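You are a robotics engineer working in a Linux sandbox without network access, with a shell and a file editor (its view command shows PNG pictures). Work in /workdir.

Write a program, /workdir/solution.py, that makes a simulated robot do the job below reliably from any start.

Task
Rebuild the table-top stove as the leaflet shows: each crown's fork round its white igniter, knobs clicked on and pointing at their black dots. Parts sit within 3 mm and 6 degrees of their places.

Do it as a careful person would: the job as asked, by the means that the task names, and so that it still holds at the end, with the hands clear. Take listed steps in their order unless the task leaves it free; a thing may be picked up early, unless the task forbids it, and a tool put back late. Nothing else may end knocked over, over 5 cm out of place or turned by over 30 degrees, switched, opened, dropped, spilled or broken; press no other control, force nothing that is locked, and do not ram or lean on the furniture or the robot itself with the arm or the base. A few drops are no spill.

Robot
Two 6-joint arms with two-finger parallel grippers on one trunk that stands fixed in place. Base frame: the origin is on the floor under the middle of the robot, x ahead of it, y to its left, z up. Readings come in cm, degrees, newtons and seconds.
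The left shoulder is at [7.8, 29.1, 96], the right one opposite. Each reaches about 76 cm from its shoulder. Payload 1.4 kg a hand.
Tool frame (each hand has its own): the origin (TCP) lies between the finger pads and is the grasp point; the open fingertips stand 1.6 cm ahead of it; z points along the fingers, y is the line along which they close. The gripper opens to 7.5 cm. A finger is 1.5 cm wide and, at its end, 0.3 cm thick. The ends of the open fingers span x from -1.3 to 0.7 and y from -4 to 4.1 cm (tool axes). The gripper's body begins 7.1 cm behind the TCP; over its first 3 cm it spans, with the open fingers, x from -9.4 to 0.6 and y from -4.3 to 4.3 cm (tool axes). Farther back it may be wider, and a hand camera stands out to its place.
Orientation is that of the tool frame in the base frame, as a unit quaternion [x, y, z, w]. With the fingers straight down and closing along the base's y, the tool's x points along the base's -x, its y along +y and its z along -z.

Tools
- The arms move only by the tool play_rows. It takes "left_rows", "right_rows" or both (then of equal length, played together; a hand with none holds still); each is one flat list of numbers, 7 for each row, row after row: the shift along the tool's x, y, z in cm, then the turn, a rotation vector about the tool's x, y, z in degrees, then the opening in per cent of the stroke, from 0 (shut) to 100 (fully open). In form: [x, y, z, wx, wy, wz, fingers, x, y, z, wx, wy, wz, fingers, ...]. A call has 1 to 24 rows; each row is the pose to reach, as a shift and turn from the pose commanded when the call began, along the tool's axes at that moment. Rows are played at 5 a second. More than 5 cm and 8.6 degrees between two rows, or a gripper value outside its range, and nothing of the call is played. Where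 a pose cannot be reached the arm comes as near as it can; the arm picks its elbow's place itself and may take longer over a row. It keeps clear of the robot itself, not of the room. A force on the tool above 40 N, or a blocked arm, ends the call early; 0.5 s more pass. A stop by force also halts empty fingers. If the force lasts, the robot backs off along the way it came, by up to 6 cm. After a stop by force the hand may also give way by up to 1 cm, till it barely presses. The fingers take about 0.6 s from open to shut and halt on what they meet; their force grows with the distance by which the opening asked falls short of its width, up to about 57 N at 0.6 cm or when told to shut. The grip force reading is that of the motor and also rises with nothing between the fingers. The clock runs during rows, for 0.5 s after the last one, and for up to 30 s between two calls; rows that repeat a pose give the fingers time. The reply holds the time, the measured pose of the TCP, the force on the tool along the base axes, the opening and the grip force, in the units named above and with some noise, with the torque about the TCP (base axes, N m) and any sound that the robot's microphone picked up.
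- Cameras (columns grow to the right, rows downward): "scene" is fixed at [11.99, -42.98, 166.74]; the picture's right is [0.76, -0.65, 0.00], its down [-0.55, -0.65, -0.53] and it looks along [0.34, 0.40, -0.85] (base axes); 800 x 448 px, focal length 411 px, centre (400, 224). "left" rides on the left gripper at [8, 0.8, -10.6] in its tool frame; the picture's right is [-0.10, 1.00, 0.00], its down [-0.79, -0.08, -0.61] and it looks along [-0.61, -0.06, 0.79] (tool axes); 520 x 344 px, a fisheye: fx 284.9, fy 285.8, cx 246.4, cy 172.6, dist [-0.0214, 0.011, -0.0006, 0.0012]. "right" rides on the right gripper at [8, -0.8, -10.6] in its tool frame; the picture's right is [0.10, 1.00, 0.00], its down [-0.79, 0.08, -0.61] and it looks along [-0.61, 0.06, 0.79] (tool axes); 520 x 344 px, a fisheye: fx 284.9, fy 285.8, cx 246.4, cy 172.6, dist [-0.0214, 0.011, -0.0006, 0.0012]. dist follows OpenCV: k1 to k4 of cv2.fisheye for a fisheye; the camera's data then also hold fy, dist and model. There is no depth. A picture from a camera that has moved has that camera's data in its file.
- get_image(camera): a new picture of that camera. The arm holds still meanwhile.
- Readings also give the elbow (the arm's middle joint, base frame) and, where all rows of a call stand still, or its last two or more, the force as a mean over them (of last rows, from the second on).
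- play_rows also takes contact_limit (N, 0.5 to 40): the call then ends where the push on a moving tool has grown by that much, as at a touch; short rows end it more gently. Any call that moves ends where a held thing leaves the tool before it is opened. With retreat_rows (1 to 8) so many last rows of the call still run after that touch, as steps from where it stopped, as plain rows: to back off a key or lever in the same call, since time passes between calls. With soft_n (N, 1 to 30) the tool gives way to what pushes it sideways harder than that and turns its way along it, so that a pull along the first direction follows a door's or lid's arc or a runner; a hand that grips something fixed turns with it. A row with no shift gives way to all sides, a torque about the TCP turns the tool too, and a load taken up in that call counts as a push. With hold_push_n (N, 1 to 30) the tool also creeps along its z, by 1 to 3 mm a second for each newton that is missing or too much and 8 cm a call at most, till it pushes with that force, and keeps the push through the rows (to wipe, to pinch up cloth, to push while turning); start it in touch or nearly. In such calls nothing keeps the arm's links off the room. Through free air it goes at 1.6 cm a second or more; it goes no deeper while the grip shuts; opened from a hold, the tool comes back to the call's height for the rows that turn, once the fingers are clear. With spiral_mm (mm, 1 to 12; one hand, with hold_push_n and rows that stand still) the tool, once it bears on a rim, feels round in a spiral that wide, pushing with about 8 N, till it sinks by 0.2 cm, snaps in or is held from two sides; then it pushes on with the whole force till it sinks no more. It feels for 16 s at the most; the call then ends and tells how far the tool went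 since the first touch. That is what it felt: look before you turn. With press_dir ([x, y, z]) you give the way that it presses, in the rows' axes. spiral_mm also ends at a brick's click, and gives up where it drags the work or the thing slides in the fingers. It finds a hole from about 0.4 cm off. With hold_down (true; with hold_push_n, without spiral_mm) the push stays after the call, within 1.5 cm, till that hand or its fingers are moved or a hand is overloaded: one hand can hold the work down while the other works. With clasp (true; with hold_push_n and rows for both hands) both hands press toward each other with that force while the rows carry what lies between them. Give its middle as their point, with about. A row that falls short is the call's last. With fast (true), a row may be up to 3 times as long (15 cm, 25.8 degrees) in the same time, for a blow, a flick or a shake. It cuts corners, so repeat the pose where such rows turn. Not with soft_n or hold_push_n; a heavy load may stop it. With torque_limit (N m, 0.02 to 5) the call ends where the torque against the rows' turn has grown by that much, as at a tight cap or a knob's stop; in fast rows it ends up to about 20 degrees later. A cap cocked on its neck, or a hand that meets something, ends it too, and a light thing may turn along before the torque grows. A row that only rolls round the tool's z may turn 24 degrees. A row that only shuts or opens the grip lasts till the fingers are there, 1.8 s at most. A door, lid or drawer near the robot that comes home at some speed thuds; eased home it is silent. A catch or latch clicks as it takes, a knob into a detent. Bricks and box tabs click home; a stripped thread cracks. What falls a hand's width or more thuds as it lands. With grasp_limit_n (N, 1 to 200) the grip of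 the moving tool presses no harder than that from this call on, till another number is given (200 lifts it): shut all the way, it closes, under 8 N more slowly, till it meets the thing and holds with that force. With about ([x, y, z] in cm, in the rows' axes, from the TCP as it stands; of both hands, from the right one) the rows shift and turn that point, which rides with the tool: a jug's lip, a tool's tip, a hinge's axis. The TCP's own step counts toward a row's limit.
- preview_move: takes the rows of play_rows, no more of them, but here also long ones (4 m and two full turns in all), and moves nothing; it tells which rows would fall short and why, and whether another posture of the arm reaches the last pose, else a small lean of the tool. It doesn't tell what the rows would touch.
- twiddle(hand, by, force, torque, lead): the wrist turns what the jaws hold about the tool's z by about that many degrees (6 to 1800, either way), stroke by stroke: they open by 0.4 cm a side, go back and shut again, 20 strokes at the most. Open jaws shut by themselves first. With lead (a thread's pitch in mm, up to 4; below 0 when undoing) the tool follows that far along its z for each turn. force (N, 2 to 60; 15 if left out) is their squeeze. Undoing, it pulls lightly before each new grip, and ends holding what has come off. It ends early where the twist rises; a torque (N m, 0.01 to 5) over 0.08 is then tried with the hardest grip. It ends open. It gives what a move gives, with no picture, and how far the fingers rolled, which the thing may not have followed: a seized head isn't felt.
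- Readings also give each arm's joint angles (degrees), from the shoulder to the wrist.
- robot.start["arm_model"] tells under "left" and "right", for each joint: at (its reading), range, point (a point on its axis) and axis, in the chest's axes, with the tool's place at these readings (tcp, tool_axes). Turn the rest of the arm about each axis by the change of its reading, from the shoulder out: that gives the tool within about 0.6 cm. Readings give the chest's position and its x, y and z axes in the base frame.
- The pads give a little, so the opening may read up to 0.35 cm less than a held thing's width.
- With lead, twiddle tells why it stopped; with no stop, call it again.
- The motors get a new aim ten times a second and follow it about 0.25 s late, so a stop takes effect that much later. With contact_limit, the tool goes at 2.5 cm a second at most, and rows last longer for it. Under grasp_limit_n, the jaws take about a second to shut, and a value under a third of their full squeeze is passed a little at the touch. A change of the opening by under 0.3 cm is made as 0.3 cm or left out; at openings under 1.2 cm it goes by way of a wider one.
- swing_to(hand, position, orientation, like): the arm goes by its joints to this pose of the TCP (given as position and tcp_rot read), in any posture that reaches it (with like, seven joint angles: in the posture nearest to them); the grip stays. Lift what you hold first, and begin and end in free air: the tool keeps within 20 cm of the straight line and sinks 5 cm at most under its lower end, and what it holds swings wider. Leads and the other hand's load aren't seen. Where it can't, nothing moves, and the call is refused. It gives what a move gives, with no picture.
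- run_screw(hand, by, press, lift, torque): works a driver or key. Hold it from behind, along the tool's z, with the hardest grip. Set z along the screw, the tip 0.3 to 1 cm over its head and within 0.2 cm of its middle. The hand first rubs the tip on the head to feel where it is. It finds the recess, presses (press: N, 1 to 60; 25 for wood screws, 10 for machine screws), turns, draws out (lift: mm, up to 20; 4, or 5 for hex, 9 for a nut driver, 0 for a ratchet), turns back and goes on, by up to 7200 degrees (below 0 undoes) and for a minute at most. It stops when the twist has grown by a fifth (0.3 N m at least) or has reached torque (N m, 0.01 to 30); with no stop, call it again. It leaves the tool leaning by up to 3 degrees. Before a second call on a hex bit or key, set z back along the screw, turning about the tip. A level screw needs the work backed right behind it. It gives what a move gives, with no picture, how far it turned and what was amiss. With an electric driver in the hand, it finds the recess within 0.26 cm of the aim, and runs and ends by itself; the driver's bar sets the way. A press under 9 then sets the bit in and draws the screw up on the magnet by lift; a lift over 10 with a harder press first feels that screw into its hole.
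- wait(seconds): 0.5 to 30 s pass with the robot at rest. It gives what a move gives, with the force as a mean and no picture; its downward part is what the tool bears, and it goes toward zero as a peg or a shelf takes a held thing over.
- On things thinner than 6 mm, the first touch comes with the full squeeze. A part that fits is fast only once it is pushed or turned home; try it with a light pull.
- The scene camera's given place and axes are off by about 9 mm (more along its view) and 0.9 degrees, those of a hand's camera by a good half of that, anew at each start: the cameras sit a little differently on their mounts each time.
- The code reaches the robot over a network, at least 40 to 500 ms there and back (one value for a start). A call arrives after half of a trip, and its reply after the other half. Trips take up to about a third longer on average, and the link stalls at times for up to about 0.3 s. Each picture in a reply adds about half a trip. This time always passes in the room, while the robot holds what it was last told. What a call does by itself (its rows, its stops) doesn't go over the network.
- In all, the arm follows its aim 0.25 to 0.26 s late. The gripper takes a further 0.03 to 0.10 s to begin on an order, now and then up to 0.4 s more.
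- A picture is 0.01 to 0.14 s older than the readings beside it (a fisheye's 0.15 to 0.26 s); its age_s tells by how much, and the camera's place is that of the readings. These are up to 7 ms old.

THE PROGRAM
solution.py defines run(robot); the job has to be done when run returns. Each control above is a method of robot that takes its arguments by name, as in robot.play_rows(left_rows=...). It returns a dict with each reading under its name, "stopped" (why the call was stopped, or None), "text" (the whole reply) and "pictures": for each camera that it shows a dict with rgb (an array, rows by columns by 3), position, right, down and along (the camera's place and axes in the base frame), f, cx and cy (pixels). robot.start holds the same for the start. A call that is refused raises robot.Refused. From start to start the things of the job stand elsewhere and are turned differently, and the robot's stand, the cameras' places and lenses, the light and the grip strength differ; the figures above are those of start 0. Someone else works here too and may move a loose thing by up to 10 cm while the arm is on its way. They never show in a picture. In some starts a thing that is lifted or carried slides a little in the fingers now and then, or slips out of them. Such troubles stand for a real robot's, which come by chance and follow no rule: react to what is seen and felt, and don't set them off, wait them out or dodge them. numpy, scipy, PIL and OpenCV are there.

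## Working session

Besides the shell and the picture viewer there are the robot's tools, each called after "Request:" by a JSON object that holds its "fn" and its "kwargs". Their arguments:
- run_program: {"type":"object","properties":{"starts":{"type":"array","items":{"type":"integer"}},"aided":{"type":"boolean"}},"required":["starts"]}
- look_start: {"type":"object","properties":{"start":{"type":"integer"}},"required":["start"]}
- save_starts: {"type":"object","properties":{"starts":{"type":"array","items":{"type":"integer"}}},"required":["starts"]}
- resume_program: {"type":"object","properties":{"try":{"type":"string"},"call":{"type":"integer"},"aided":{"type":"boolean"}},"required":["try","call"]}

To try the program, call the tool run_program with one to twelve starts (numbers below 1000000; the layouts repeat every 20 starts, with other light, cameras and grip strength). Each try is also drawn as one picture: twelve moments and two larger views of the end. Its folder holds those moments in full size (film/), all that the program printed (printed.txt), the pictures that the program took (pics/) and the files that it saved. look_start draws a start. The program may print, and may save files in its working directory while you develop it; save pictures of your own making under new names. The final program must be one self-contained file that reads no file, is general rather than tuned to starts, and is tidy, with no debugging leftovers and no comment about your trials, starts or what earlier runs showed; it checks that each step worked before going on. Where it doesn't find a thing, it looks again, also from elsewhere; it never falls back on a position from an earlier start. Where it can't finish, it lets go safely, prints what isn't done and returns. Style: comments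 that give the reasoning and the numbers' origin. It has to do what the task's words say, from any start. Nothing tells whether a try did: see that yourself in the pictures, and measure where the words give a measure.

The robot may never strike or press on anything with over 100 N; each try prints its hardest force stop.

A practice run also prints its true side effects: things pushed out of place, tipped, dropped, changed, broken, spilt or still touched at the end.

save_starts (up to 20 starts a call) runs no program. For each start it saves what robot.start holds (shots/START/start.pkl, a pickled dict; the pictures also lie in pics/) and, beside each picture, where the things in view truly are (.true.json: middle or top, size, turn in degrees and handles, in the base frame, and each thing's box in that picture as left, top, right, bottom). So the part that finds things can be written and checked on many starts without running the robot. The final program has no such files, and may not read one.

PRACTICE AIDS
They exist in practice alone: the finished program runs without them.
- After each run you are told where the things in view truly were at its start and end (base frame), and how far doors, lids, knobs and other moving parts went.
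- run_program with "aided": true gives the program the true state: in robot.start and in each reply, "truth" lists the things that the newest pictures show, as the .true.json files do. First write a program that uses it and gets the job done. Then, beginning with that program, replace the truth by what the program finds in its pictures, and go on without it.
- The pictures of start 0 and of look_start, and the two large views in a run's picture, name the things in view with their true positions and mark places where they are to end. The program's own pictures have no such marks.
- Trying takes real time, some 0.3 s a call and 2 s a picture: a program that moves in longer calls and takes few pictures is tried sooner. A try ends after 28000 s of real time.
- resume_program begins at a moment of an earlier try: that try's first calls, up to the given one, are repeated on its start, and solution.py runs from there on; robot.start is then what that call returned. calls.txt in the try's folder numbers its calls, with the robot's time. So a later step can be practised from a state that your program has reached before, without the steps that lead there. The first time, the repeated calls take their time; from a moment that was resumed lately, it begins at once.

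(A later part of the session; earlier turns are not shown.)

View /workdir/w/a.png

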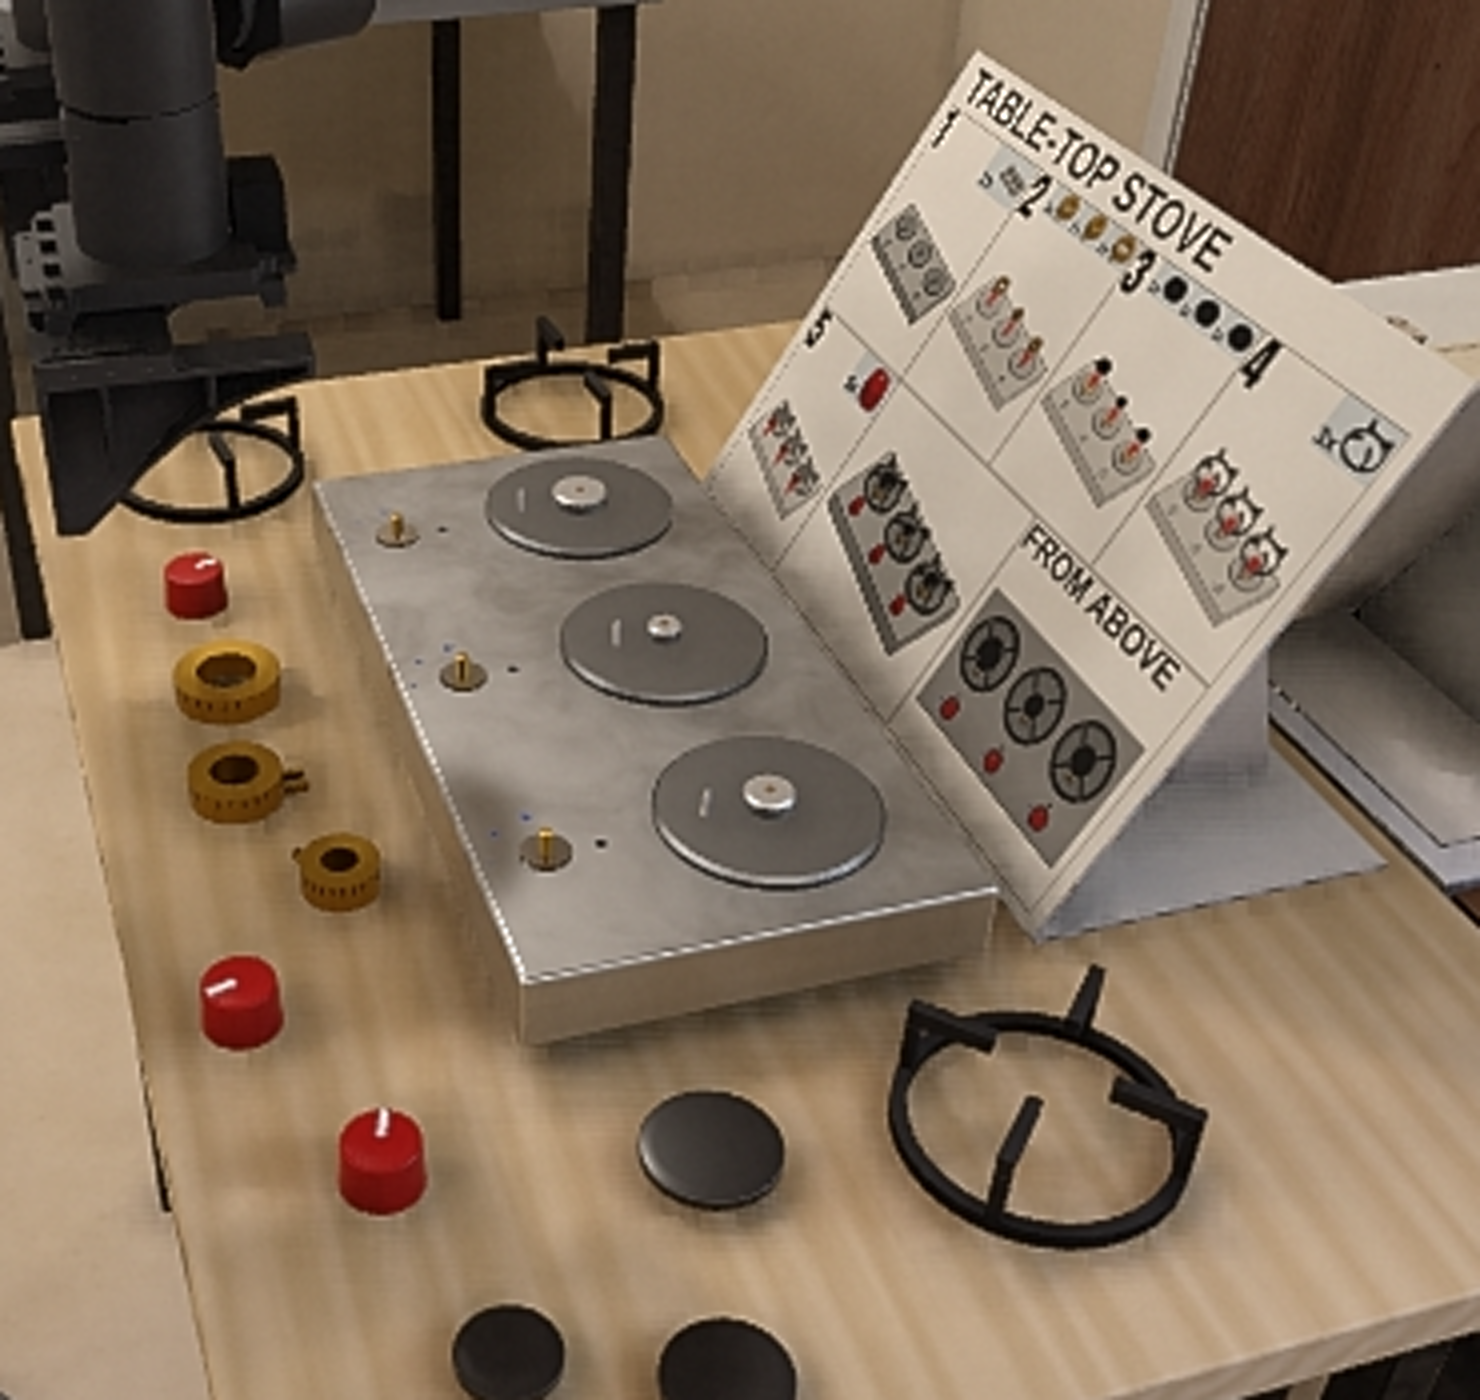

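View /workdir/w/b.png

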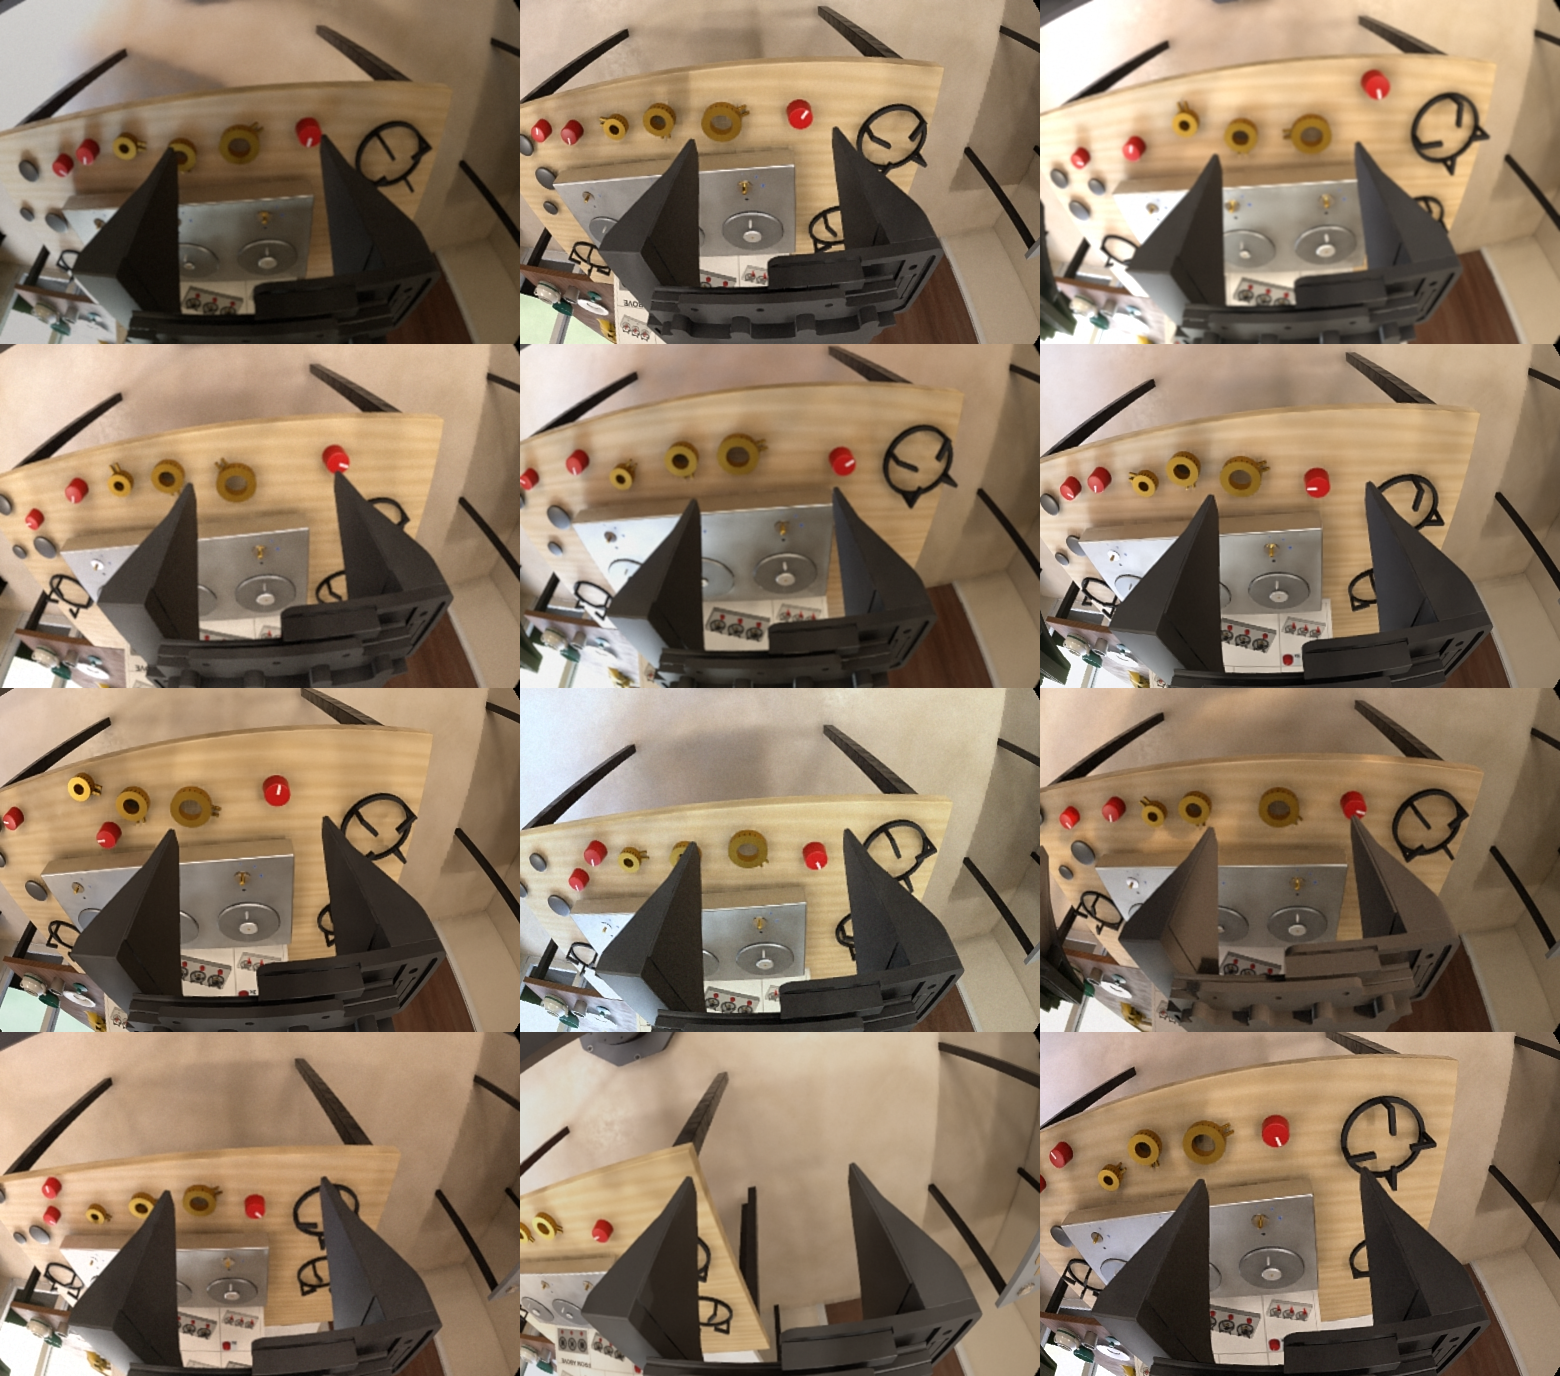

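View /workdir/runs/002_start11/pics/000_scene.png

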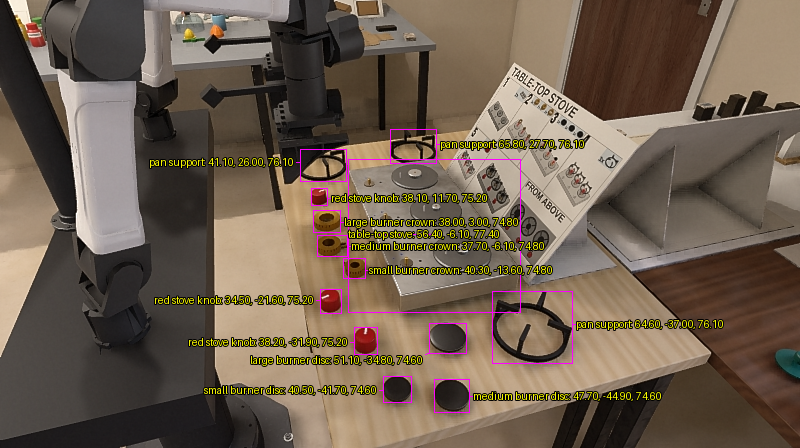

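```bash
cd /workdir; ls -R runs | head -30; python3 -c "
import pickle, numpy as np
from scipy.spatial.transform import Rotation as R
np.set_printoptions(precision=3,suppress=True,linewidth=200)
for s in range(20):
    d=pickle.load(open(f'shots/{s}/start.pkl','rb'))
    for h in ('left','right'):
        p=d['pictures'][h]; Rt=R.from_quat(d[h+'_tcp_rot']).as_matrix()
        print(s,h,d[h+'_position'],Rt.T@(p['position']-d[h+'_position']),Rt.T@p['along'],p['f'],p['fy'],p['cx'],p['cy'],p['dist'],p['rgb'].shape)
    p=d['pictures']['scene']; print('   scene',p['f'],p['cx'],p['cy'],p['rgb'].shape, p.get('dist'))
"
```

```text
runs:
002_start11

runs/002_start11:
pics

runs/002_start11/pics:
000_left.json
000_left.png
000_right.json
000_right.png
000_scene.json
000_scene.png
0 left [29.5, 15.6, 97.85] [  7.802   0.837 -10.494] [-0.609 -0.06   0.791] 284.9 285.8 246.4 172.6 [-0.021  0.011 -0.001  0.001] (344, 520, 3)
0 right [27.42, -44.4, 97.75] [  7.852  -0.823 -10.731] [-0.609  0.059  0.791] 284.9 285.8 246.4 172.6 [-0.021  0.011 -0.001  0.001] (344, 520, 3)
   scene 411.0 400.0 224.0 (448, 800, 3) None
1 left [31.71, 10.83, 97.8] [  7.966   0.925 -10.535] [-0.608 -0.06   0.792] 284.9 285.8 246.4 172.6 [-0.021  0.011 -0.001  0.001] (344, 520, 3)
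1 right [24.93, -47.93, 97.62] [  7.88   -0.708 -10.744] [-0.609  0.061  0.791] 284.9 285.8 246.4 172.6 [-0.021  0.011 -0.001  0.001] (344, 520, 3)
   scene 488.3 400.0 224.0 (448, 800, 3) None
2 left [29.42, 15.9, 97.85] [  8.      0.707 -10.552] [-0.61 -0.06  0.79] 284.9 285.8 246.4 172.6 [-0.021  0.011 -0.001  0.001] (344, 520, 3)
2 right [31.53, -10.8, 97.8] [  8.045  -0.856 -10.756] [-0.611  0.059  0.79 ] 284.9 285.8 246.4 172.6 [-0.021  0.011 -0.001  0.001] (344, 520, 3)
   scene 615.4 400.0 224.0 (448, 800, 3) None
3 left [30.72, 13.08, 97.87] [  8.023   0.821 -10.549] [-0.61  -0.058  0.79 ] 284.9 285.8 246.4 172.6 [-0.021  0.011 -0.001  0.001] (344, 520, 3)
3 right [26.1, -46.82, 101.28] [  7.936  -0.646 -10.724] [-0.609  0.059  0.791] 284.9 285.8 246.4 172.6 [-0.021  0.011 -0.001  0.001] (344, 520, 3)
   scene 615.4 400.0 224.0 (448, 800, 3) None
4 left [30.69, 13.43, 97.88] [  8.063   0.808 -10.542] [-0.608 -0.06   0.792] 284.9 285.8 246.4 172.6 [-0.021  0.011 -0.001  0.001] (344, 520, 3)
4 right [30.85, -13.4, 98.08] [  8.025  -0.696 -10.728] [-0.608  0.06   0.791] 284.9 285.8 246.4 172.6 [-0.021  0.011 -0.001  0.001] (344, 520, 3)
   scene 615.4 400.0 224.0 (448, 800, 3) None
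5 left [31.69, 10.26, 97.85] [  8.014   0.853 -10.56 ] [-0.608 -0.059  0.791] 284.9 285.8 246.4 172.6 [-0.021  0.011 -0.001  0.001] (344, 520, 3)
5 right [30.29, -13.48, 97.79] [  7.965  -0.643 -10.73 ] [-0.608  0.059  0.792] 284.9 285.8 246.4 172.6 [-0.021  0.011 -0.001  0.001] (344, 520, 3)
   scene 615.4 400.0 224.0 (448, 800, 3) None
6 left [29.2, 16.18, 97.83] [  7.851   0.726 -10.549] [-0.609 -0.06   0.791] 284.9 285.8 246.4 172.6 [-0.021  0.011 -0.001  0.001] (344, 520, 3)
6 right [30.65, -12.92, 100.9] [  7.911  -0.92  -10.787] [-0.609  0.06   0.791] 284.9 285.8 246.4 172.6 [-0.021  0.011 -0.001  0.001] (344, 520, 3)
   scene 615.4 400.0 224.0 (448, 800, 3) None
7 left [31.29, 11.98, 97.81] [  7.856   0.847 -10.58 ] [-0.61  -0.059  0.79 ] 284.9 285.8 246.4 172.6 [-0.021  0.011 -0.001  0.001] (344, 520, 3)
7 right [26.45, -46.5, 97.71] [  7.846  -0.807 -10.73 ] [-0.61   0.061  0.79 ] 284.9 285.8 246.4 172.6 [-0.021  0.011 -0.001  0.001] (344, 520, 3)
   scene 470.9 400.0 224.0 (448, 800, 3) None
8 left [30.85, 12.57, 97.91] [  7.842   0.684 -10.496] [-0.609 -0.06   0.791] 284.9 285.8 246.4 172.6 [-0.021  0.011 -0.001  0.001] (344, 520, 3)
8 right [31.72, -10.69, 97.8] [  7.971  -0.931 -10.758] [-0.608  0.059  0.792] 284.9 285.8 246.4 172.6 [-0.021  0.011 -0.001  0.001] (344, 520, 3)
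   scene 615.4 400.0 224.0 (448, 800, 3) None
9 left [26.19, 7.52, 100.67] [  8.005   0.728 -10.558] [-0.611 -0.059  0.79 ] 284.9 285.8 246.4 172.6 [-0.021  0.011 -0.001  0.001] (344, 520, 3)
9 right [31.32, -24.0, 101.57] [  8.063  -0.787 -10.711] [-0.611  0.06   0.789] 284.9 285.8 246.4 172.6 [-0.021  0.011 -0.001  0.001] (344, 520, 3)
   scene 447.4 400.0 224.0 (448, 800, 3) None
10 left [28.21, 43.01, 97.7] [  7.96    0.64  -10.541] [-0.61 -0.06  0.79] 284.9 285.8 246.4 172.6 [-0.021  0.011 -0.001  0.001] (344, 520, 3)
10 right [32.27, -22.69, 97.85] [  8.031  -0.903 -10.732] [-0.611  0.061  0.789] 284.9 285.8 246.4 172.6 [-0.021  0.011 -0.001  0.001] (344, 520, 3)
   scene 615.4 400.0 224.0 (448, 800, 3) None
11 left [30.89, 12.53, 97.85] [  8.094   0.752 -10.501] [-0.61 -0.06  0.79] 284.9 285.8 246.4 172.6 [-0.021  0.011 -0.001  0.001] (344, 520, 3)
11 right [30.79, -12.7, 97.82] [  8.046  -0.705 -10.751] [-0.61   0.058  0.791] 284.9 285.8 246.4 172.6 [-0.021  0.011 -0.001  0.001] (344, 520, 3)
   scene 493.3 400.0 224.0 (448, 800, 3) None
12 left [30.8, 12.93, 101.02] [  7.869   0.716 -10.532] [-0.609 -0.059  0.791] 284.9 285.8 246.4 172.6 [-0.021  0.011 -0.001  0.001] (344, 520, 3)
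12 right [27.57, -44.29, 97.6] [  7.947  -0.899 -10.742] [-0.61   0.061  0.79 ] 284.9 285.8 246.4 172.6 [-0.021  0.011 -0.001  0.001] (344, 520, 3)
   scene 446.9 400.0 224.0 (448, 800, 3) None
13 left [28.85, 16.67, 100.14] [  7.896   0.847 -10.56 ] [-0.611 -0.061  0.789] 284.9 285.8 246.4 172.6 [-0.021  0.011 -0.001  0.001] (344, 520, 3)
13 right [26.61, -6.17, 97.79] [  7.83   -0.747 -10.683] [-0.609  0.058  0.791] 284.9 285.8 246.4 172.6 [-0.021  0.011 -0.001  0.001] (344, 520, 3)
   scene 492.8 400.0 224.0 (448, 800, 3) None
14 left [28.77, 16.99, 101.42] [  7.992   0.907 -10.535] [-0.609 -0.061  0.791] 284.9 285.8 246.4 172.6 [-0.021  0.011 -0.001  0.001] (344, 520, 3)
14 right [27.46, -44.28, 97.5] [  7.92   -0.648 -10.755] [-0.609  0.06   0.791] 284.9 285.8 246.4 172.6 [-0.021  0.011 -0.001  0.001] (344, 520, 3)
   scene 615.4 400.0 224.0 (448, 800, 3) None
15 left [31.03, 12.69, 97.83] [  7.826   0.717 -10.57 ] [-0.609 -0.06   0.791] 284.9 285.8 246.4 172.6 [-0.021  0.011 -0.001  0.001] (344, 520, 3)
15 right [29.32, -15.96, 97.83] [  7.913  -0.867 -10.732] [-0.609  0.059  0.791] 284.9 285.8 246.4 172.6 [-0.021  0.011 -0.001  0.001] (344, 520, 3)
   scene 615.4 400.0 224.0 (448, 800, 3) None
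16 left [25.7, 8.94, 99.99] [  8.067   0.798 -10.533] [-0.609 -0.057  0.791] 284.9 285.8 246.4 172.6 [-0.021  0.011 -0.001  0.001] (344, 520, 3)
16 right [33.28, -21.42, 97.81] [  7.966  -0.694 -10.744] [-0.609  0.061  0.791] 284.9 285.8 246.4 172.6 [-0.021  0.011 -0.001  0.001] (344, 520, 3)
   scene 492.2 400.0 224.0 (448, 800, 3) None
17 left [32.39, 22.38, 97.8] [  7.994   0.83  -10.545] [-0.608 -0.06   0.792] 284.9 285.8 246.4 172.6 [-0.021  0.011 -0.001  0.001] (344, 520, 3)
17 right [27.02, -3.46, 100.05] [  7.946  -0.674 -10.713] [-0.608  0.057  0.792] 284.9 285.8 246.4 172.6 [-0.021  0.011 -0.001  0.001] (344, 520, 3)
   scene 470.1 400.0 224.0 (448, 800, 3) None
18 left [28.54, 42.57, 97.7] [  7.797   0.77  -10.549] [-0.608 -0.059  0.792] 284.9 285.8 246.4 172.6 [-0.021  0.011 -0.001  0.001] (344, 520, 3)
18 right [28.31, -17.8, 101.57] [  7.858  -0.874 -10.783] [-0.608  0.061  0.792] 284.9 285.8 246.4 172.6 [-0.021  0.011 -0.001  0.001] (344, 520, 3)
   scene 515.7 400.0 224.0 (448, 800, 3) None
19 left [24.95, 10.98, 102.65] [  7.823   0.761 -10.569] [-0.609 -0.06   0.791] 284.9 285.8 246.4 172.6 [-0.021  0.011 -0.001  0.001] (344, 520, 3)
19 right [31.12, -12.24, 97.81] [  7.882  -0.873 -10.721] [-0.609  0.059  0.791] 284.9 285.8 246.4 172.6 [-0.021  0.011 -0.001  0.001] (344, 520, 3)
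   scene 515.3 400.0 224.0 (448, 800, 3) None
```

```bash
cd /workdir; cat > w/kin.py <<'EOF'
import numpy as np, pickle
from scipy.spatial.transform import Rotation as R
np.set_printoptions(precision=2,suppress=True,linewidth=200)
class Arm:
    def __init__(s,m,chest=(0,0,96)):
        s.at=np.array(m['at']); s.rng=np.array(m['range']); s.pt=np.array(m['point'])+chest; s.ax=np.array(m['axis'])
        s.tcp=np.array(m['tcp'])+chest; s.R0=np.array(m['tool_axes']).T
        s.idx=[0,1,3,4,5,6]
    def fk(s,q):
        Rm=np.eye(3); t=np.zeros(3); ax=[];pts=[]
        for i in s.idx:
            a=s.ax[i]/np.linalg.norm(s.ax[i])
            ax.append(Rm@a); pts.append(Rm@s.pt[i]+t)
            Ri=R.from_rotvec(a*np.radians(q[i]-s.at[i])).as_matrix()
            t=t+Rm@(s.pt[i]-Ri@s.pt[i]); Rm=Rm@Ri
        return Rm@s.tcp+t, Rm@s.R0, np.array(ax), np.array(pts)
    def ik(s,p,Rt,q0=None):
        q=np.array(s.at if q0 is None else q0,float)
        for it in range(80):
            pp,RR,ax,pts=s.fk(q)
            e=np.r_[p-pp,20*R.from_matrix(Rt@RR.T).as_rotvec()]
            if np.linalg.norm(e)<1e-3: break
            J=np.vstack([np.cross(ax,pp-pts).T,20*ax.T])
            dq=np.linalg.solve(J.T@J+0.5*np.eye(6),J.T@e)
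            dq*=min(1,0.3/np.abs(dq).max())
            q[s.idx]+=np.degrees(dq); q=np.clip(q,s.rng[:,0],s.rng[:,1])
        return q,np.linalg.norm(e)
DOWN=np.diag([-1.,1,-1])
def ori(head,tilt):
    return R.from_euler('ZY',[head,-tilt],degrees=True).as_matrix()@DOWN
EOF
cat > w/t1.py <<'EOF'
from kin import *
d=pickle.load(open('../shots/0/start.pkl','rb'))
A=Arm(d['arm_model']['left'])
print(A.fk(np.array([0,0,0,90,90,90,0.])))
for z in (75.5,80.5):
  for tilt in (0,15,25,30,35,40,45,50,55,60):
    row=[]
    for head in (0,15,30,45,60,90):
        best=None
        q=None
        for r in np.arange(40,80,0.5):
            q2,e=A.ik(np.array([6+r,30,z]),ori(head,tilt),q)
            if e<0.05: best=r;q=q2
            elif best: break
        row.append(best)
    print(z,tilt,row)
EOF
cd w; python3 t1.py
```

```text
(array([ 28.1 ,  30.  , 104.37]), array([[-1., -0., -0.],
       [-0.,  1.,  0.],
       [ 0.,  0., -1.]]), array([[ 0.,  0., -1.],
       [ 0.,  1.,  0.],
       [ 0.,  1., -0.],
       [ 0.,  1.,  0.],
       [ 1., -0., -0.],
       [ 0., -0.,  1.]]), array([[  6.  ,  30.  ,  91.91],
       [  8.  ,  30.  ,  96.  ],
       [  8.  ,  29.99, 122.4 ],
       [ 32.5 ,  30.  , 128.4 ],
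       [ 36.45,  30.  , 121.  ],
       [ 32.5 ,  29.99, 117.47]]))
75.5 0 [np.float64(49.0), np.float64(49.0), np.float64(49.5), np.float64(50.0), np.float64(51.0), np.float64(53.0)]
75.5 15 [np.float64(55.5), np.float64(55.0), np.float64(55.0), np.float64(54.5), np.float64(54.5), np.float64(53.5)]
75.5 25 [np.float64(59.5), np.float64(59.5), np.float64(58.5), np.float64(57.5), np.float64(56.5), np.float64(53.0)]
75.5 30 [np.float64(61.5), np.float64(61.5), np.float64(60.5), np.float64(59.0), np.float64(57.5), np.float64(53.0)]
75.5 35 [np.float64(63.5), np.float64(63.5), np.float64(62.0), np.float64(60.5), np.float64(58.0), np.float64(52.5)]
75.5 40 [np.float64(65.5), np.float64(65.0), np.float64(64.0), np.float64(62.0), np.float64(59.0), np.float64(52.0)]
75.5 45 [np.float64(67.5), np.float64(67.0), np.float64(65.5), np.float64(63.0), np.float64(60.0), np.float64(51.5)]
75.5 50 [np.float64(69.0), np.float64(68.5), np.float64(67.0), np.float64(64.5), np.float64(60.5), np.float64(50.5)]
75.5 55 [np.float64(70.5), np.float64(70.0), np.float64(68.5), np.float64(65.5), np.float64(61.5), np.float64(50.0)]
75.5 60 [np.float64(72.0), np.float64(71.5), np.float64(69.5), np.float64(66.5), np.float64(62.0), np.float64(48.5)]
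80.5 0 [np.float64(48.5), np.float64(48.5), np.float64(49.0), np.float64(49.5), np.float64(50.5), np.float64(52.5)]
80.5 15 [np.float64(54.5), np.float64(54.5), np.float64(54.5), np.float64(54.0), np.float64(53.5), np.float64(52.5)]
80.5 25 [np.float64(59.0), np.float64(59.0), np.float64(58.0), np.float64(57.0), np.float64(55.5), np.float64(52.5)]
80.5 30 [np.float64(61.0), np.float64(61.0), np.float64(60.0), np.float64(58.5), np.float64(56.5), np.float64(52.0)]
80.5 35 [np.float64(63.0), np.float64(63.0), np.float64(62.0), np.float64(60.0), np.float64(57.5), np.float64(52.0)]
80.5 40 [np.float64(65.0), np.float64(65.0), np.float64(63.5), np.float64(61.5), np.float64(58.5), np.float64(51.5)]
80.5 45 [np.float64(67.0), np.float64(66.5), np.float64(65.0), np.float64(63.0), np.float64(59.5), np.float64(51.0)]
80.5 50 [np.float64(69.0), np.float64(68.5), np.float64(67.0), np.float64(64.0), np.float64(60.5), np.float64(50.0)]
80.5 55 [np.float64(70.5), np.float64(70.0), np.float64(68.5), np.float64(65.5), np.float64(61.5), np.float64(49.0)]
80.5 60 [np.float64(72.0), np.float64(71.5), np.float64(69.5), np.float64(66.5), np.float64(62.0), np.float64(47.0)]
```

```bash
cd /workdir; cat > solution.py <<'EOF'
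import numpy as np, pickle, time
from scipy.spatial.transform import Rotation as R
DOWN=np.diag([-1.,1,-1])
def ori(head,tilt):
    return R.from_euler('ZY',[head,-tilt],degrees=True).as_matrix()@DOWN
def run(robot):
    log=[]
    print([m for m in dir(robot) if not m.startswith('_')])
    print(robot.start.get('truth'))
    def keep(tag,r):
        log.append((tag,r)); return r
    keep('start',robot.start)
    r=keep('rows',robot.play_rows(left_rows=[0,0,-3,0,0,0,100]))
    print(r['text']); print(list(r.keys()), list(r['pictures'].keys()))
    r=keep('img',robot.get_image(camera='left'))
    print(r['text']); print(list(r.keys()), list(r['pictures'].keys()))
    r=robot.preview_move(left_rows=[-40,0,0,0,0,0,100])
    print(r['text']); print(list(r.keys()))
    r=keep('wait',robot.wait(seconds=0.5))
    print(r['text']); print(list(r.keys()))
    st=[t for t in robot.start['truth'] if t['name']=='table-top stove'][0]['centre']
    def swing(h,p,Rm,tag):
        try:
            r=keep(tag,robot.swing_to(hand=h,position=[float(x) for x in p],orientation=[float(x) for x in R.from_matrix(Rm).as_quat()]))
            print(tag,p,r['time'],r[h+'_position'],np.degrees((R.from_quat(r[h+'_tcp_rot'])*R.from_matrix(Rm).inv()).as_rotvec()).round(1),r[h+'_joint angles'],r[h+'_ft_force'],r['stopped'])
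            keep(tag+'_img',robot.get_image(camera=h))
        except robot.Refused as e: print('refused',tag,e)
    x,y=st[:2]
    swing('left',[40,y+14,98],ori(0,0),'a')
    swing('left',[x-10,y+14,96],ori(0,10),'b')
    swing('left',[x-8,y+14,88],ori(-10,15),'c')
    swing('left',[x-1,y+14,86],ori(-10,30),'d')
    swing('left',[x-3,y+5,88],ori(-25,30),'e')
    swing('left',[x-1,y+1,85],ori(-25,35),'f')
    keep('scene',robot.get_image(camera='scene'))
    swing('left',[x-8,y+10,96],ori(-10,30),'g')
    swing('left',[x-3,y+12,98],ori(-10,45),'h')
    swing('left',[42,y+14,90],ori(0,0),'i')
    swing('left',[42,y+12,80],ori(0,0),'j')
    swing('left',[41,y+20,81],ori(0,0),'k')
    swing('left',[44,y+34,86],ori(0,0),'l')
    swing('left',[35,y+30,98],ori(0,0),'m')
    swing('right',[45,y-30,92],ori(0,0),'n')
    swing('right',[52,y-30,81],ori(0,20),'o')
    swing('right',[62,y-32,84],ori(0,30),'p')
    swing('right',[x-3,y-14,98],ori(10,30),'q')
    swing('right',[x-1,y-14,86],ori(10,30),'r')
    swing('right',[x-8,y-14,85],ori(10,20),'s')
    pickle.dump(log,open('log.pkl','wb'))
EOF
```

```text
(no output)
```

Request:
{"fn": "run_program", "kwargs": {"starts": [0], "aided": true}}

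```text
start 0: the program ran to its end; ended at 24 s after 43 calls; force stops 0; side effects: none; picture: runs/003_start0/film.png
truly, at the start (base frame, cm): table-top stove middle [60.2, 2.3, 77.4], turned -90.0 degrees; large burner crown middle [42.0, 14.1, 74.8], turned -141.0 degrees; large burner disc middle [56.8, -27.7, 74.6], turned -79.0 degrees; pan support middle [63.3, 34.8, 76.1], turned 157.0 degrees; small burner crown middle [40.8, -2.6, 74.8], turned 164.0 degrees; small burner disc middle [54.3, -35.8, 74.6], turned 89.0 degrees; pan support middle [72.9, -30.4, 76.1], turned -98.0 degrees; medium burner crown middle [43.7, 5.0, 74.8], turned 89.0 degrees; medium burner disc middle [43.0, -26.6, 74.6], turned -151.0 degrees; pan support middle [46.4, 37.1, 76.1], turned -97.0 degrees; red stove knob middle [41.0, 23.2, 75.2], turned -104.0 degrees; red stove knob middle [40.6, -10.1, 75.2], turned -109.0 degrees; red stove knob middle [42.5, -16.7, 75.2], turned -49.0 degrees
truly, at the end (base frame, cm): table-top stove middle [60.2, 2.3, 77.4], turned -90.0 degrees; large burner crown middle [42.0, 14.1, 74.8], turned -141.0 degrees; large burner disc middle [56.8, -27.7, 74.6], turned -79.0 degrees; pan support middle [63.3, 34.8, 76.1], turned 157.0 degrees; small burner crown middle [40.8, -2.6, 74.8], turned 164.0 degrees; small burner disc middle [54.3, -35.8, 74.6], turned 89.0 degrees; pan support middle [72.9, -30.4, 76.1], turned -98.0 degrees; medium burner crown middle [43.7, 5.0, 74.8], turned 89.0 degrees; medium burner disc middle [43.0, -26.6, 74.6], turned -151.0 degrees; pan support middle [46.4, 37.1, 76.1], turned -97.0 degrees; red stove knob middle [41.0, 23.2, 75.2], turned -104.0 degrees; red stove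 knob middle [40.6, -10.1, 75.2], turned -109.0 degrees; red stove knob middle [42.5, -16.7, 75.2], turned -49.0 degrees; leaflet middle [83.1, 1.2, 87.3], turned -91.0 degrees
ht_width', 'right_grip_force', 'right_joint angles', 'right_elbow', 'chest position', 'chest axes', 'truth', 'pictures']
a [40, 16.3, 98] 3.5 [40.04, 16.21, 97.92] [-0.2 -0.2  0. ] [19.7, 31.4, 0.0, 64.5, 83.8, 89.9, 19.7] [-2.9, 0.7, -0.8] None
b [50.2, 16.3, 96] 4.7 [50.15, 16.04, 96.15] [-0.4 -0.2  0.1] [16.9, 50.1, 0.0, 36.0, 84.0, 92.7, 16.8] [-4.1, 0.9, -1.0] None
c [52.2, 16.3, 88] 5.9 [52.17, 16.22, 87.43] [0.1 0.8 0.2] [16.6, 47.3, 0.0, 61.2, 57.4, 91.7, 6.6] [2.9, -0.5, -0.4] None
d [59.2, 16.3, 86] 6.9 [59.36, 16.17, 86.55] [-0.3 -0.7  0.1] [14.9, 48.4, 0.0, 64.6, 36.3, 92.4, 4.3] [-2.8, 0.5, 0.1] None
e [57.2, 7.3, 88] 7.9 [57.1, 7.07, 88.24] [-0.  -0.4  0.3] [24.2, 50.9, 0.0, 56.1, 42.7, 89.9, -0.5] [-1.4, -0.2, -0.6] None
f [59.2, 3.3, 85] 8.8 [59.16, 3.52, 85.15] [ 0.  -0.1 -0.1] [26.7, 57.2, 0.0, 53.2, 34.6, 91.0, 1.3] [1.7, -0.3, -0.2] None
g [52.2, 12.3, 96] 10.1 [52.58, 12.2, 97.17] [-0.4 -1.9 -0.2] [22.1, 31.7, 0.0, 68.6, 48.3, 96.2, 10.3] [-0.7, -0.3, -1.0] None
h [57.2, 14.3, 98] 11.1 [57.16, 14.26, 97.37] [0.  0.9 0.3] [18.4, 29.2, 0.0, 77.5, 29.5, 96.0, 6.4] [-0.5, -0.4, -0.5] None
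i [42, 16.3, 90] 12.2 [41.84, 16.38, 89.93] [ 0.1  0.1 -0.1] [18.8, 36.1, 0.0, 75.4, 68.7, 90.1, 18.6] [2.6, 0.1, 0.6] None
j [42, 14.3, 80] 13.2 [41.92, 14.47, 79.73] [ 0.2  0.6 -0.2] [21.1, 45.1, 0.0, 84.3, 51.2, 90.0, 20.9] [-0.3, 0.8, 0.5] None
k [41, 22.3, 81] 14.2 [41.1, 22.4, 80.81] [0.2 0.  0.2] [10.9, 37.6, 0.0, 94.8, 47.7, 90.2, 11.2] [2.5, -0.1, -0.4] None
l [44, 36.3, 86] 15.3 [43.99, 36.73, 86.09] [ 0.3 -0.5  0.7] [-9.0, 38.4, 0.0, 80.4, 60.7, 90.4, -8.3] [-0.5, 0.1, 0.3] None
m [35, 32.3, 98] 16.5 [35.02, 32.47, 98.31] [ 0.5 -0.8 -0.1] [-4.0, 13.1, 0.0, 89.2, 76.9, 90.3, -4.1] [0.2, -0.8, 1.2] None
n [45, -27.7, 92] 17.7 [44.74, -27.43, 91.23] [-0.3  0.5  0.7] [3.6, 38.0, 0.0, 69.3, 73.2, 90.4, 2.9] [-2.3, 0.1, -0.5] None
o [52, -27.7, 81] 18.9 [52.14, -27.68, 81.08] [-0.1 -0.2 -0.2] [3.1, 40.8, 0.0, 88.3, 30.7, 91.2, 3.0] [0.9, 0.1, 1.2] None
p [62, -29.7, 84] 20.1 [62.0, -29.64, 84.19] [ 0.  -0.3 -0.1] [0.4, 52.5, 0.0, 62.5, 34.8, 90.3, 0.5] [-3.1, 0.3, -0.1] None
q [57.2, -11.7, 98] 21.3 [56.97, -11.01, 97.63] [0.3 0.3 0.8] [21.2, 51.0, 0.0, 34.1, 65.6, 94.8, 9.2] [-3.4, -1.7, -0.9] None
r [59.2, -11.7, 86] 22.4 [59.22, -11.54, 86.29] [ 0.4 -0.2 -0.2] [19.8, 52.8, 0.0, 57.1, 40.1, 94.7, 8.9] [1.0, 0.6, 1.3] None
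s [52.2, -11.7, 85] 23.4 [52.26, -11.99, 84.67] [-0.4  0.1 -0.3] [21.8, 46.4, 0.0, 69.7, 44.5, 94.4, 11.2] [1.5, 0.5, 0.1] None
```

```bash
cd /workdir; ls runs/003_start0 runs/003_start0/*/ | head -120; cut -c1-600 runs/003_start0/printed.txt | head -90; head -8 runs/003_start0/calls.txt | cut -c1-300
```

```text
runs/003_start0:
calls.txt
film
film.png
log.pkl
pics
printed.txt
solution.py

runs/003_start0/film/:
00_0s.png
01_0s.png
02_6s.png
03_6s.png
04_9s.png
05_9s.png
06_14s.png
07_14s.png
08_20s.png
09_20s.png
10_24s.png
11_24s.png

runs/003_start0/pics/:
000_left.json
000_left.png
000_right.json
000_right.png
000_scene.json
000_scene.png
002_left.json
002_left.png
006_left.json
006_left.png
008_left.json
008_left.png
011_left.json
011_left.png
013_left.json
013_left.png
015_left.json
015_left.png
017_left.json
017_left.png
018_scene.json
018_scene.png
020_left.json
020_left.png
022_left.json
022_left.png
024_left.json
024_left.png
026_left.json
026_left.png
029_left.json
029_left.png
031_left.json
031_left.png
033_left.json
033_left.png
035_right.json
035_right.png
037_right.json
037_right.png
040_right.json
040_right.png
042_right.json
042_right.png
044_right.json
044_right.png
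046_right.json
046_right.png
['Refused', 'start']
[{'name': 'table-top stove', 'centre': [60.2, 2.3, 77.4], 'size': [43.0, 22.0, 6.8], 'yaw': -90.0, 'tilt': 0, 'foot_top_z': [74.0, 80.8]}, {'name': 'large burner crown', 'centre': [42.0, 14.1, 74.8], 'size': [5.6, 6.8, 1.6], 'yaw': -141.0, 'tilt': 0, 'foot_top_z': [74.0, 75.6]}, {'name': 'large burner disc', 'centre': [56.8, -27.7, 74.6], 'size': [5.9, 5.9, 1.2], 'yaw': -79.0, 'tilt': 0, 'foot_top_z': [74.0, 75.2]}, {'name': 'pan support', 'centre': [63.3, 34.8, 76.1], 'size': [12.2, 12.2, 4.3], 'yaw': 157.0, 'tilt': 0, 'foot_top_z': [74.0, 78.3]}, {'name': 'small burner crown', 'centre': [40.
time: 1.3
left_position: [29.46, 15.62, 100.88]
left_tcp_rot: [0.0, 1.0, -0.003, -0.001]
left_ft_force: [-0.5, 0.6, -0.6]
left_ft_torque: [0.03, 0.0, -0.03]
left_width: 7.49
left_grip_force: 0.1
left_joint angles: [27.1, 9.3, 0.0, 88.0, 82.6, 89.7, 27.1]
left_elbow: [11.61, 27.09, 122.11]
right_position: [27.43, -44.4, 97.74]
right_tcp_rot: [-0.001, 1.0, -0.006, 0.001]
right_ft_force: [0.7, 1.1, -0.1]
right_ft_torque: [-0.02, 0.01, -0.01]
right_width: 7.49
right_grip_force: 0.0
right_joint angles: [-28.8, 4.7, 0.0, 100.2, 74.6, 90.6, -28.9]
right_elbow: [9.7, -32.01, 122.28]
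left joints allow a turn about the tool's z of: [150.0, -90.0]
chest position: [-0.0, -0.01, 96.0]
chest axes: [[1.0, 0.0, 0.0], [0.0, 1.0, 0.0], [0.0, 0.0, 1.0]]
['stopped', 'text', 'time', 'left_position', 'left_tcp_rot', 'left_ft_force', 'left_ft_torque', 'left_width', 'left_grip_force', 'left_joint angles', 'left_elbow', 'right_position', 'right_tcp_rot', 'right_ft_force', 'right_ft_torque', 'right_width', 'right_grip_force', 'right_joint angles', 'right_elbow', "left joints allow a turn about the tool's z of", 'chest position', 'chest axes', 'truth', 'pictures'] []
taken
['stopped', 'text', 'taken', 'truth', 'pictures'] ['left']
left hand would fall short: row 1 (row 1: joint 4 at its end (1 is at the shoulder); short by 32.6 cm and 0.0 degrees; no clear posture reaches the last pose from here)
['stopped', 'text', 'left hand would fall short', 'truth', 'pictures']
time: 2.5
left_position: [29.46, 15.61, 100.89]
left_tcp_rot: [0.0, 1.0, -0.003, -0.001]
left_ft_force: [-0.1, 0.4, -0.6]
left_mean force: [-0.35, 0.6, -0.57]
left_ft_torque: [-0.03, 0.02, -0.01]
left_width: 7.49
left_grip_force: 0.0
left_joint angles: [27.1, 9.3, 0.0, 88.0, 82.6, 89.7, 27.1]
left_elbow: [11.61, 27.09, 122.11]
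right_position: [27.43, -44.4, 97.74]
right_tcp_rot: [-0.001, 1.0, -0.006, 0.001]
right_ft_force: [-0.2, -0.3, 0.3]
right_mean force: [-0.24, -0.17, -0.14]
right_ft_torque: [0.01, -0.01, 0.01]
right_width: 7.49
right_grip_force: 0.0
right_joint angles: [-28.8, 4.7, 0.0, 100.2, 74.6, 90.6, -28.9]
right_elbow: [9.7, -32.01, 122.28]
chest position: [-0.0, -0.01, 96.0]
chest axes: [[1.0, 0.0, 0.0], [0.0, 1.0, 0.0], [0.0, 0.0, 1.0]]
['stopped', 'text', 'time', 'left_position', 'left_tcp_rot', 'left_ft_force', 'left_mean force', 'left_ft_torque', 'left_width', 'left_grip_force', 'left_joint angles', 'left_elbow', 'right_position', 'right_tcp_rot', 'right_ft_force', 'right_mean force', 'right_ft_torque', 'right_width', 'right_grip_force', 'right_joint angles', 'right_elbow', 'chest position', 'chest axes', 'truth', 'pictures']
a [40, 16.3, 98] 3.5 [40.04, 16.21, 97.92] [-0.2 -0.2  0. ] [19.7, 31.4, 0.0, 64.5, 83.8, 89.9, 19.7] [-2.9, 0.7, -0.8] None
b [50.2, 16.3, 96] 4.7 [50.15, 16.04, 96.15] [-0.4 -0.2  0.1] [16.9, 50.1, 0.0, 36.0, 84.0, 92.7, 16.8] [-4.1, 0.9, -1.0] None
c [52.2, 16.3, 88] 5.9 [52.17, 16.22, 87.43] [0.1 0.8 0.2] [16.6, 47.3, 0.0, 61.2, 57.4, 91.7, 6.6] [2.9, -0.5, -0.4] None
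d [59.2, 16.3, 86] 6.9 [59.36, 16.17, 86.55] [-0.3 -0.7  0.1] [14.9, 48.4, 0.0, 64.6, 36.3, 92.4, 4.3] [-2.8, 0.5, 0.1] None
e [57.2, 7.3, 88] 7.9 [57.1, 7.07, 88.24] [-0.  -0.4  0.3] [24.2, 50.9, 0.0, 56.1, 42.7, 89.9, -0.5] [-1.4, -0.2, -0.6] None
f [59.2, 3.3, 85] 8.8 [59.16, 3.52, 85.15] [ 0.  -0.1 -0.1] [26.7, 57.2, 0.0, 53.2, 34.6, 91.0, 1.3] [1.7, -0.3, -0.2] None
g [52.2, 12.3, 96] 10.1 [52.58, 12.2, 97.17] [-0.4 -1.9 -0.2] [22.1, 31.7, 0.0, 68.6, 48.3, 96.2, 10.3] [-0.7, -0.3, -1.0] None
h [57.2, 14.3, 98] 11.1 [57.16, 14.26, 97.37] [0.  0.9 0.3] [18.4, 29.2, 0.0, 77.5, 29.5, 96.0, 6.4] [-0.5, -0.4, -0.5] None
i [42, 16.3, 90] 12.2 [41.84, 16.38, 89.93] [ 0.1  0.1 -0.1] [18.8, 36.1, 0.0, 75.4, 68.7, 90.1, 18.6] [2.6, 0.1, 0.6] None
j [42, 14.3, 80] 13.2 [41.92, 14.47, 79.73] [ 0.2  0.6 -0.2] [21.1, 45.1, 0.0, 84.3, 51.2, 90.0, 20.9] [-0.3, 0.8, 0.5] None
k [41, 22.3, 81] 14.2 [41.1, 22.4, 80.81] [0.2 0.  0.2] [10.9, 37.6, 0.0, 94.8, 47.7, 90.2, 11.2] [2.5, -0.1, -0.4] None
l [44, 36.3, 86] 15.3 [43.99, 36.73, 86.09] [ 0.3 -0.5  0.7] [-9.0, 38.4, 0.0, 80.4, 60.7, 90.4, -8.3] [-0.5, 0.1, 0.3] None
m [35, 32.3, 98] 16.5 [35.02, 32.47, 98.31] [ 0.5 -0.8 -0.1] [-4.0, 13.1, 0.0, 89.2, 76.9, 90.3, -4.1] [0.2, -0.8, 1.2] None
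n [45, -27.7, 92] 17.7 [44.74, -27.43, 91.23] [-0.3  0.5  0.7] [3.6, 38.0, 0.0, 69.3, 73.2, 90.4, 2.9] [-2.3, 0.1, -0.5] None
o [52, -27.7, 81] 18.9 [52.14, -27.68, 81.08] [-0.1 -0.2 -0.2] [3.1, 40.8, 0.0, 88.3, 30.7, 91.2, 3.0] [0.9, 0.1, 1.2] None
p [62, -29.7, 84] 20.1 [62.0, -29.64, 84.19] [ 0.  -0.3 -0.1] [0.4, 52.5, 0.0, 62.5, 34.8, 90.3, 0.5] [-3.1, 0.3, -0.1] None
q [57.2, -11.7, 98] 21.3 [56.97, -11.01, 97.63] [0.3 0.3 0.8] [21.2, 51.0, 0.0, 34.1, 65.6, 94.8, 9.2] [-3.4, -1.7, -0.9] None
r [59.2, -11.7, 86] 22.4 [59.22, -11.54, 86.29] [ 0.4 -0.2 -0.2] [19.8, 52.8, 0.0, 57.1, 40.1, 94.7, 8.9] [1.0, 0.6, 1.3] None
s [52.2, -11.7, 85] 23.4 [52.26, -11.99, 84.67] [-0.4  0.1 -0.3] [21.8, 46.4, 0.0, 69.7, 44.5, 94.4, 11.2] [1.5, 0.5, 0.1] None
1 1.3 s play_rows
2 1.3 s get_image
3 1.4 s preview_move
4 2.5 s wait
5 3.5 s swing_to
6 3.6 s get_image
7 4.7 s swing_to
8 4.8 s get_image
```

View /workdir/runs/003_start0/film.png

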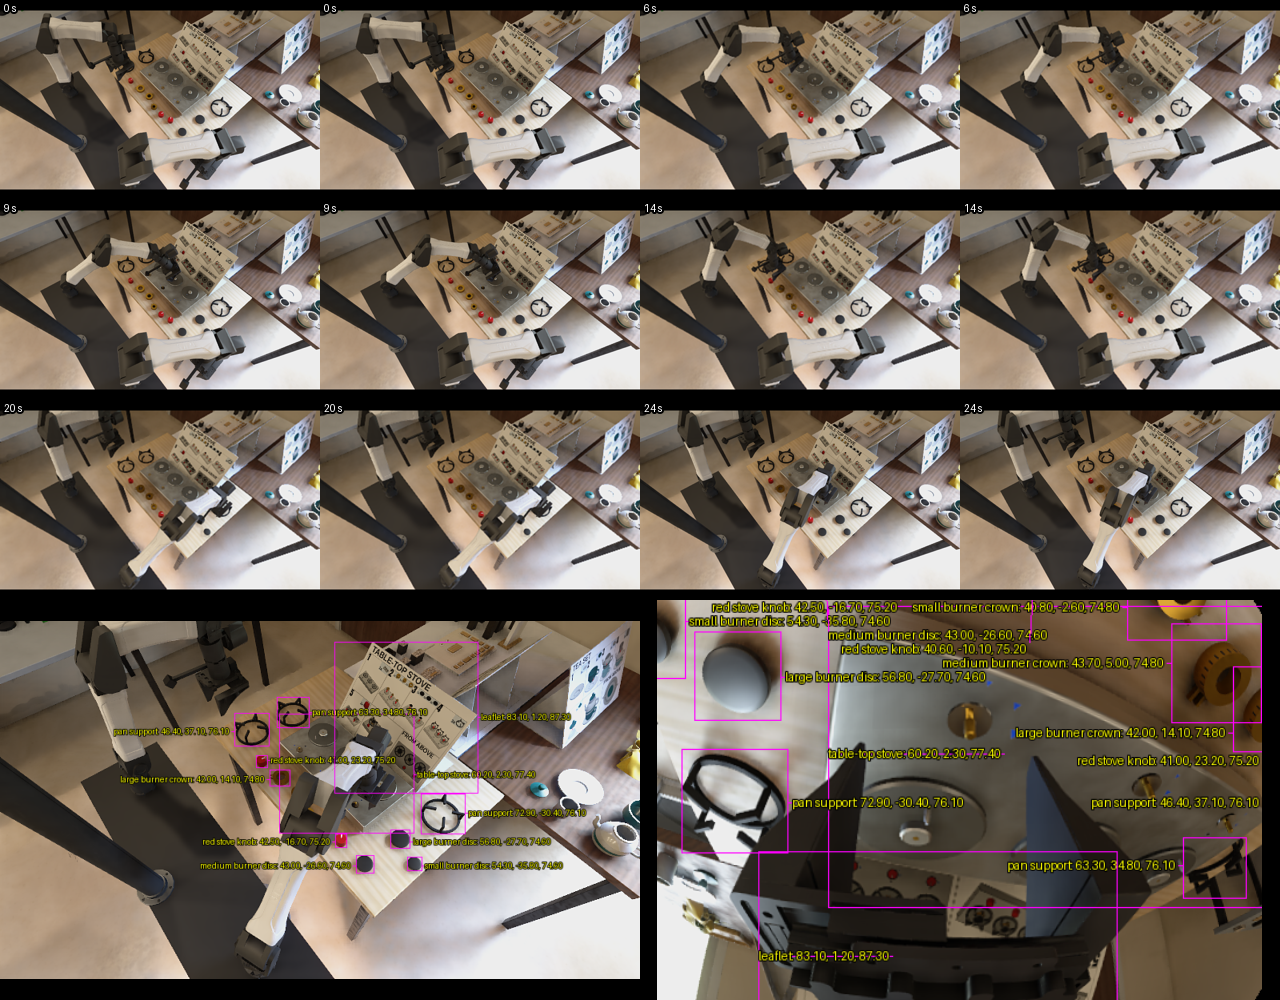

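```bash
cd /workdir; cat > w/mont.py <<'EOF'
import cv2, numpy as np, sys
def mont(files,out,cols=2,scale=1.5,rot=True,labels=None):
    ims=[]
    for i,f in enumerate(files):
        a=cv2.imread(f) if isinstance(f,str) else f
        if rot: a=a[::-1,::-1]
        a=cv2.resize(a,None,fx=scale,fy=scale,interpolation=cv2.INTER_CUBIC)
        lab=labels[i] if labels else (f.split('/')[-1] if isinstance(f,str) else str(i))
        cv2.putText(a,lab,(5,18),0,0.55,(0,255,255),1,cv2.LINE_AA)
        ims.append(a)
    h=max(a.shape[0] for a in ims); w=max(a.shape[1] for a in ims)
    ims=[cv2.copyMakeBorder(a,0,h-a.shape[0],0,w-a.shape[1],0) for a in ims]
    while len(ims)%cols: ims.append(np.zeros_like(ims[0]))
    cv2.imwrite(out,np.vstack([np.hstack(ims[i:i+cols]) for i in range(0,len(ims),cols)]))
if __name__=='__main__':
    mont(sys.argv[4:],sys.argv[1],int(sys.argv[2]),float(sys.argv[3]))
EOF
P=runs/003_start0/pics; python3 w/mont.py w/a.png 2 1.7 $P/011_left.png $P/013_left.png $P/017_left.png $P/020_left.png $P/022_left.png $P/046_right.png;  python3 w/mont.py w/b.png 2 1.7 $P/024_left.png $P/026_left.png $P/029_left.png $P/031_left.png $P/037_right.png $P/040_right.png
```

```text
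(no output)
```

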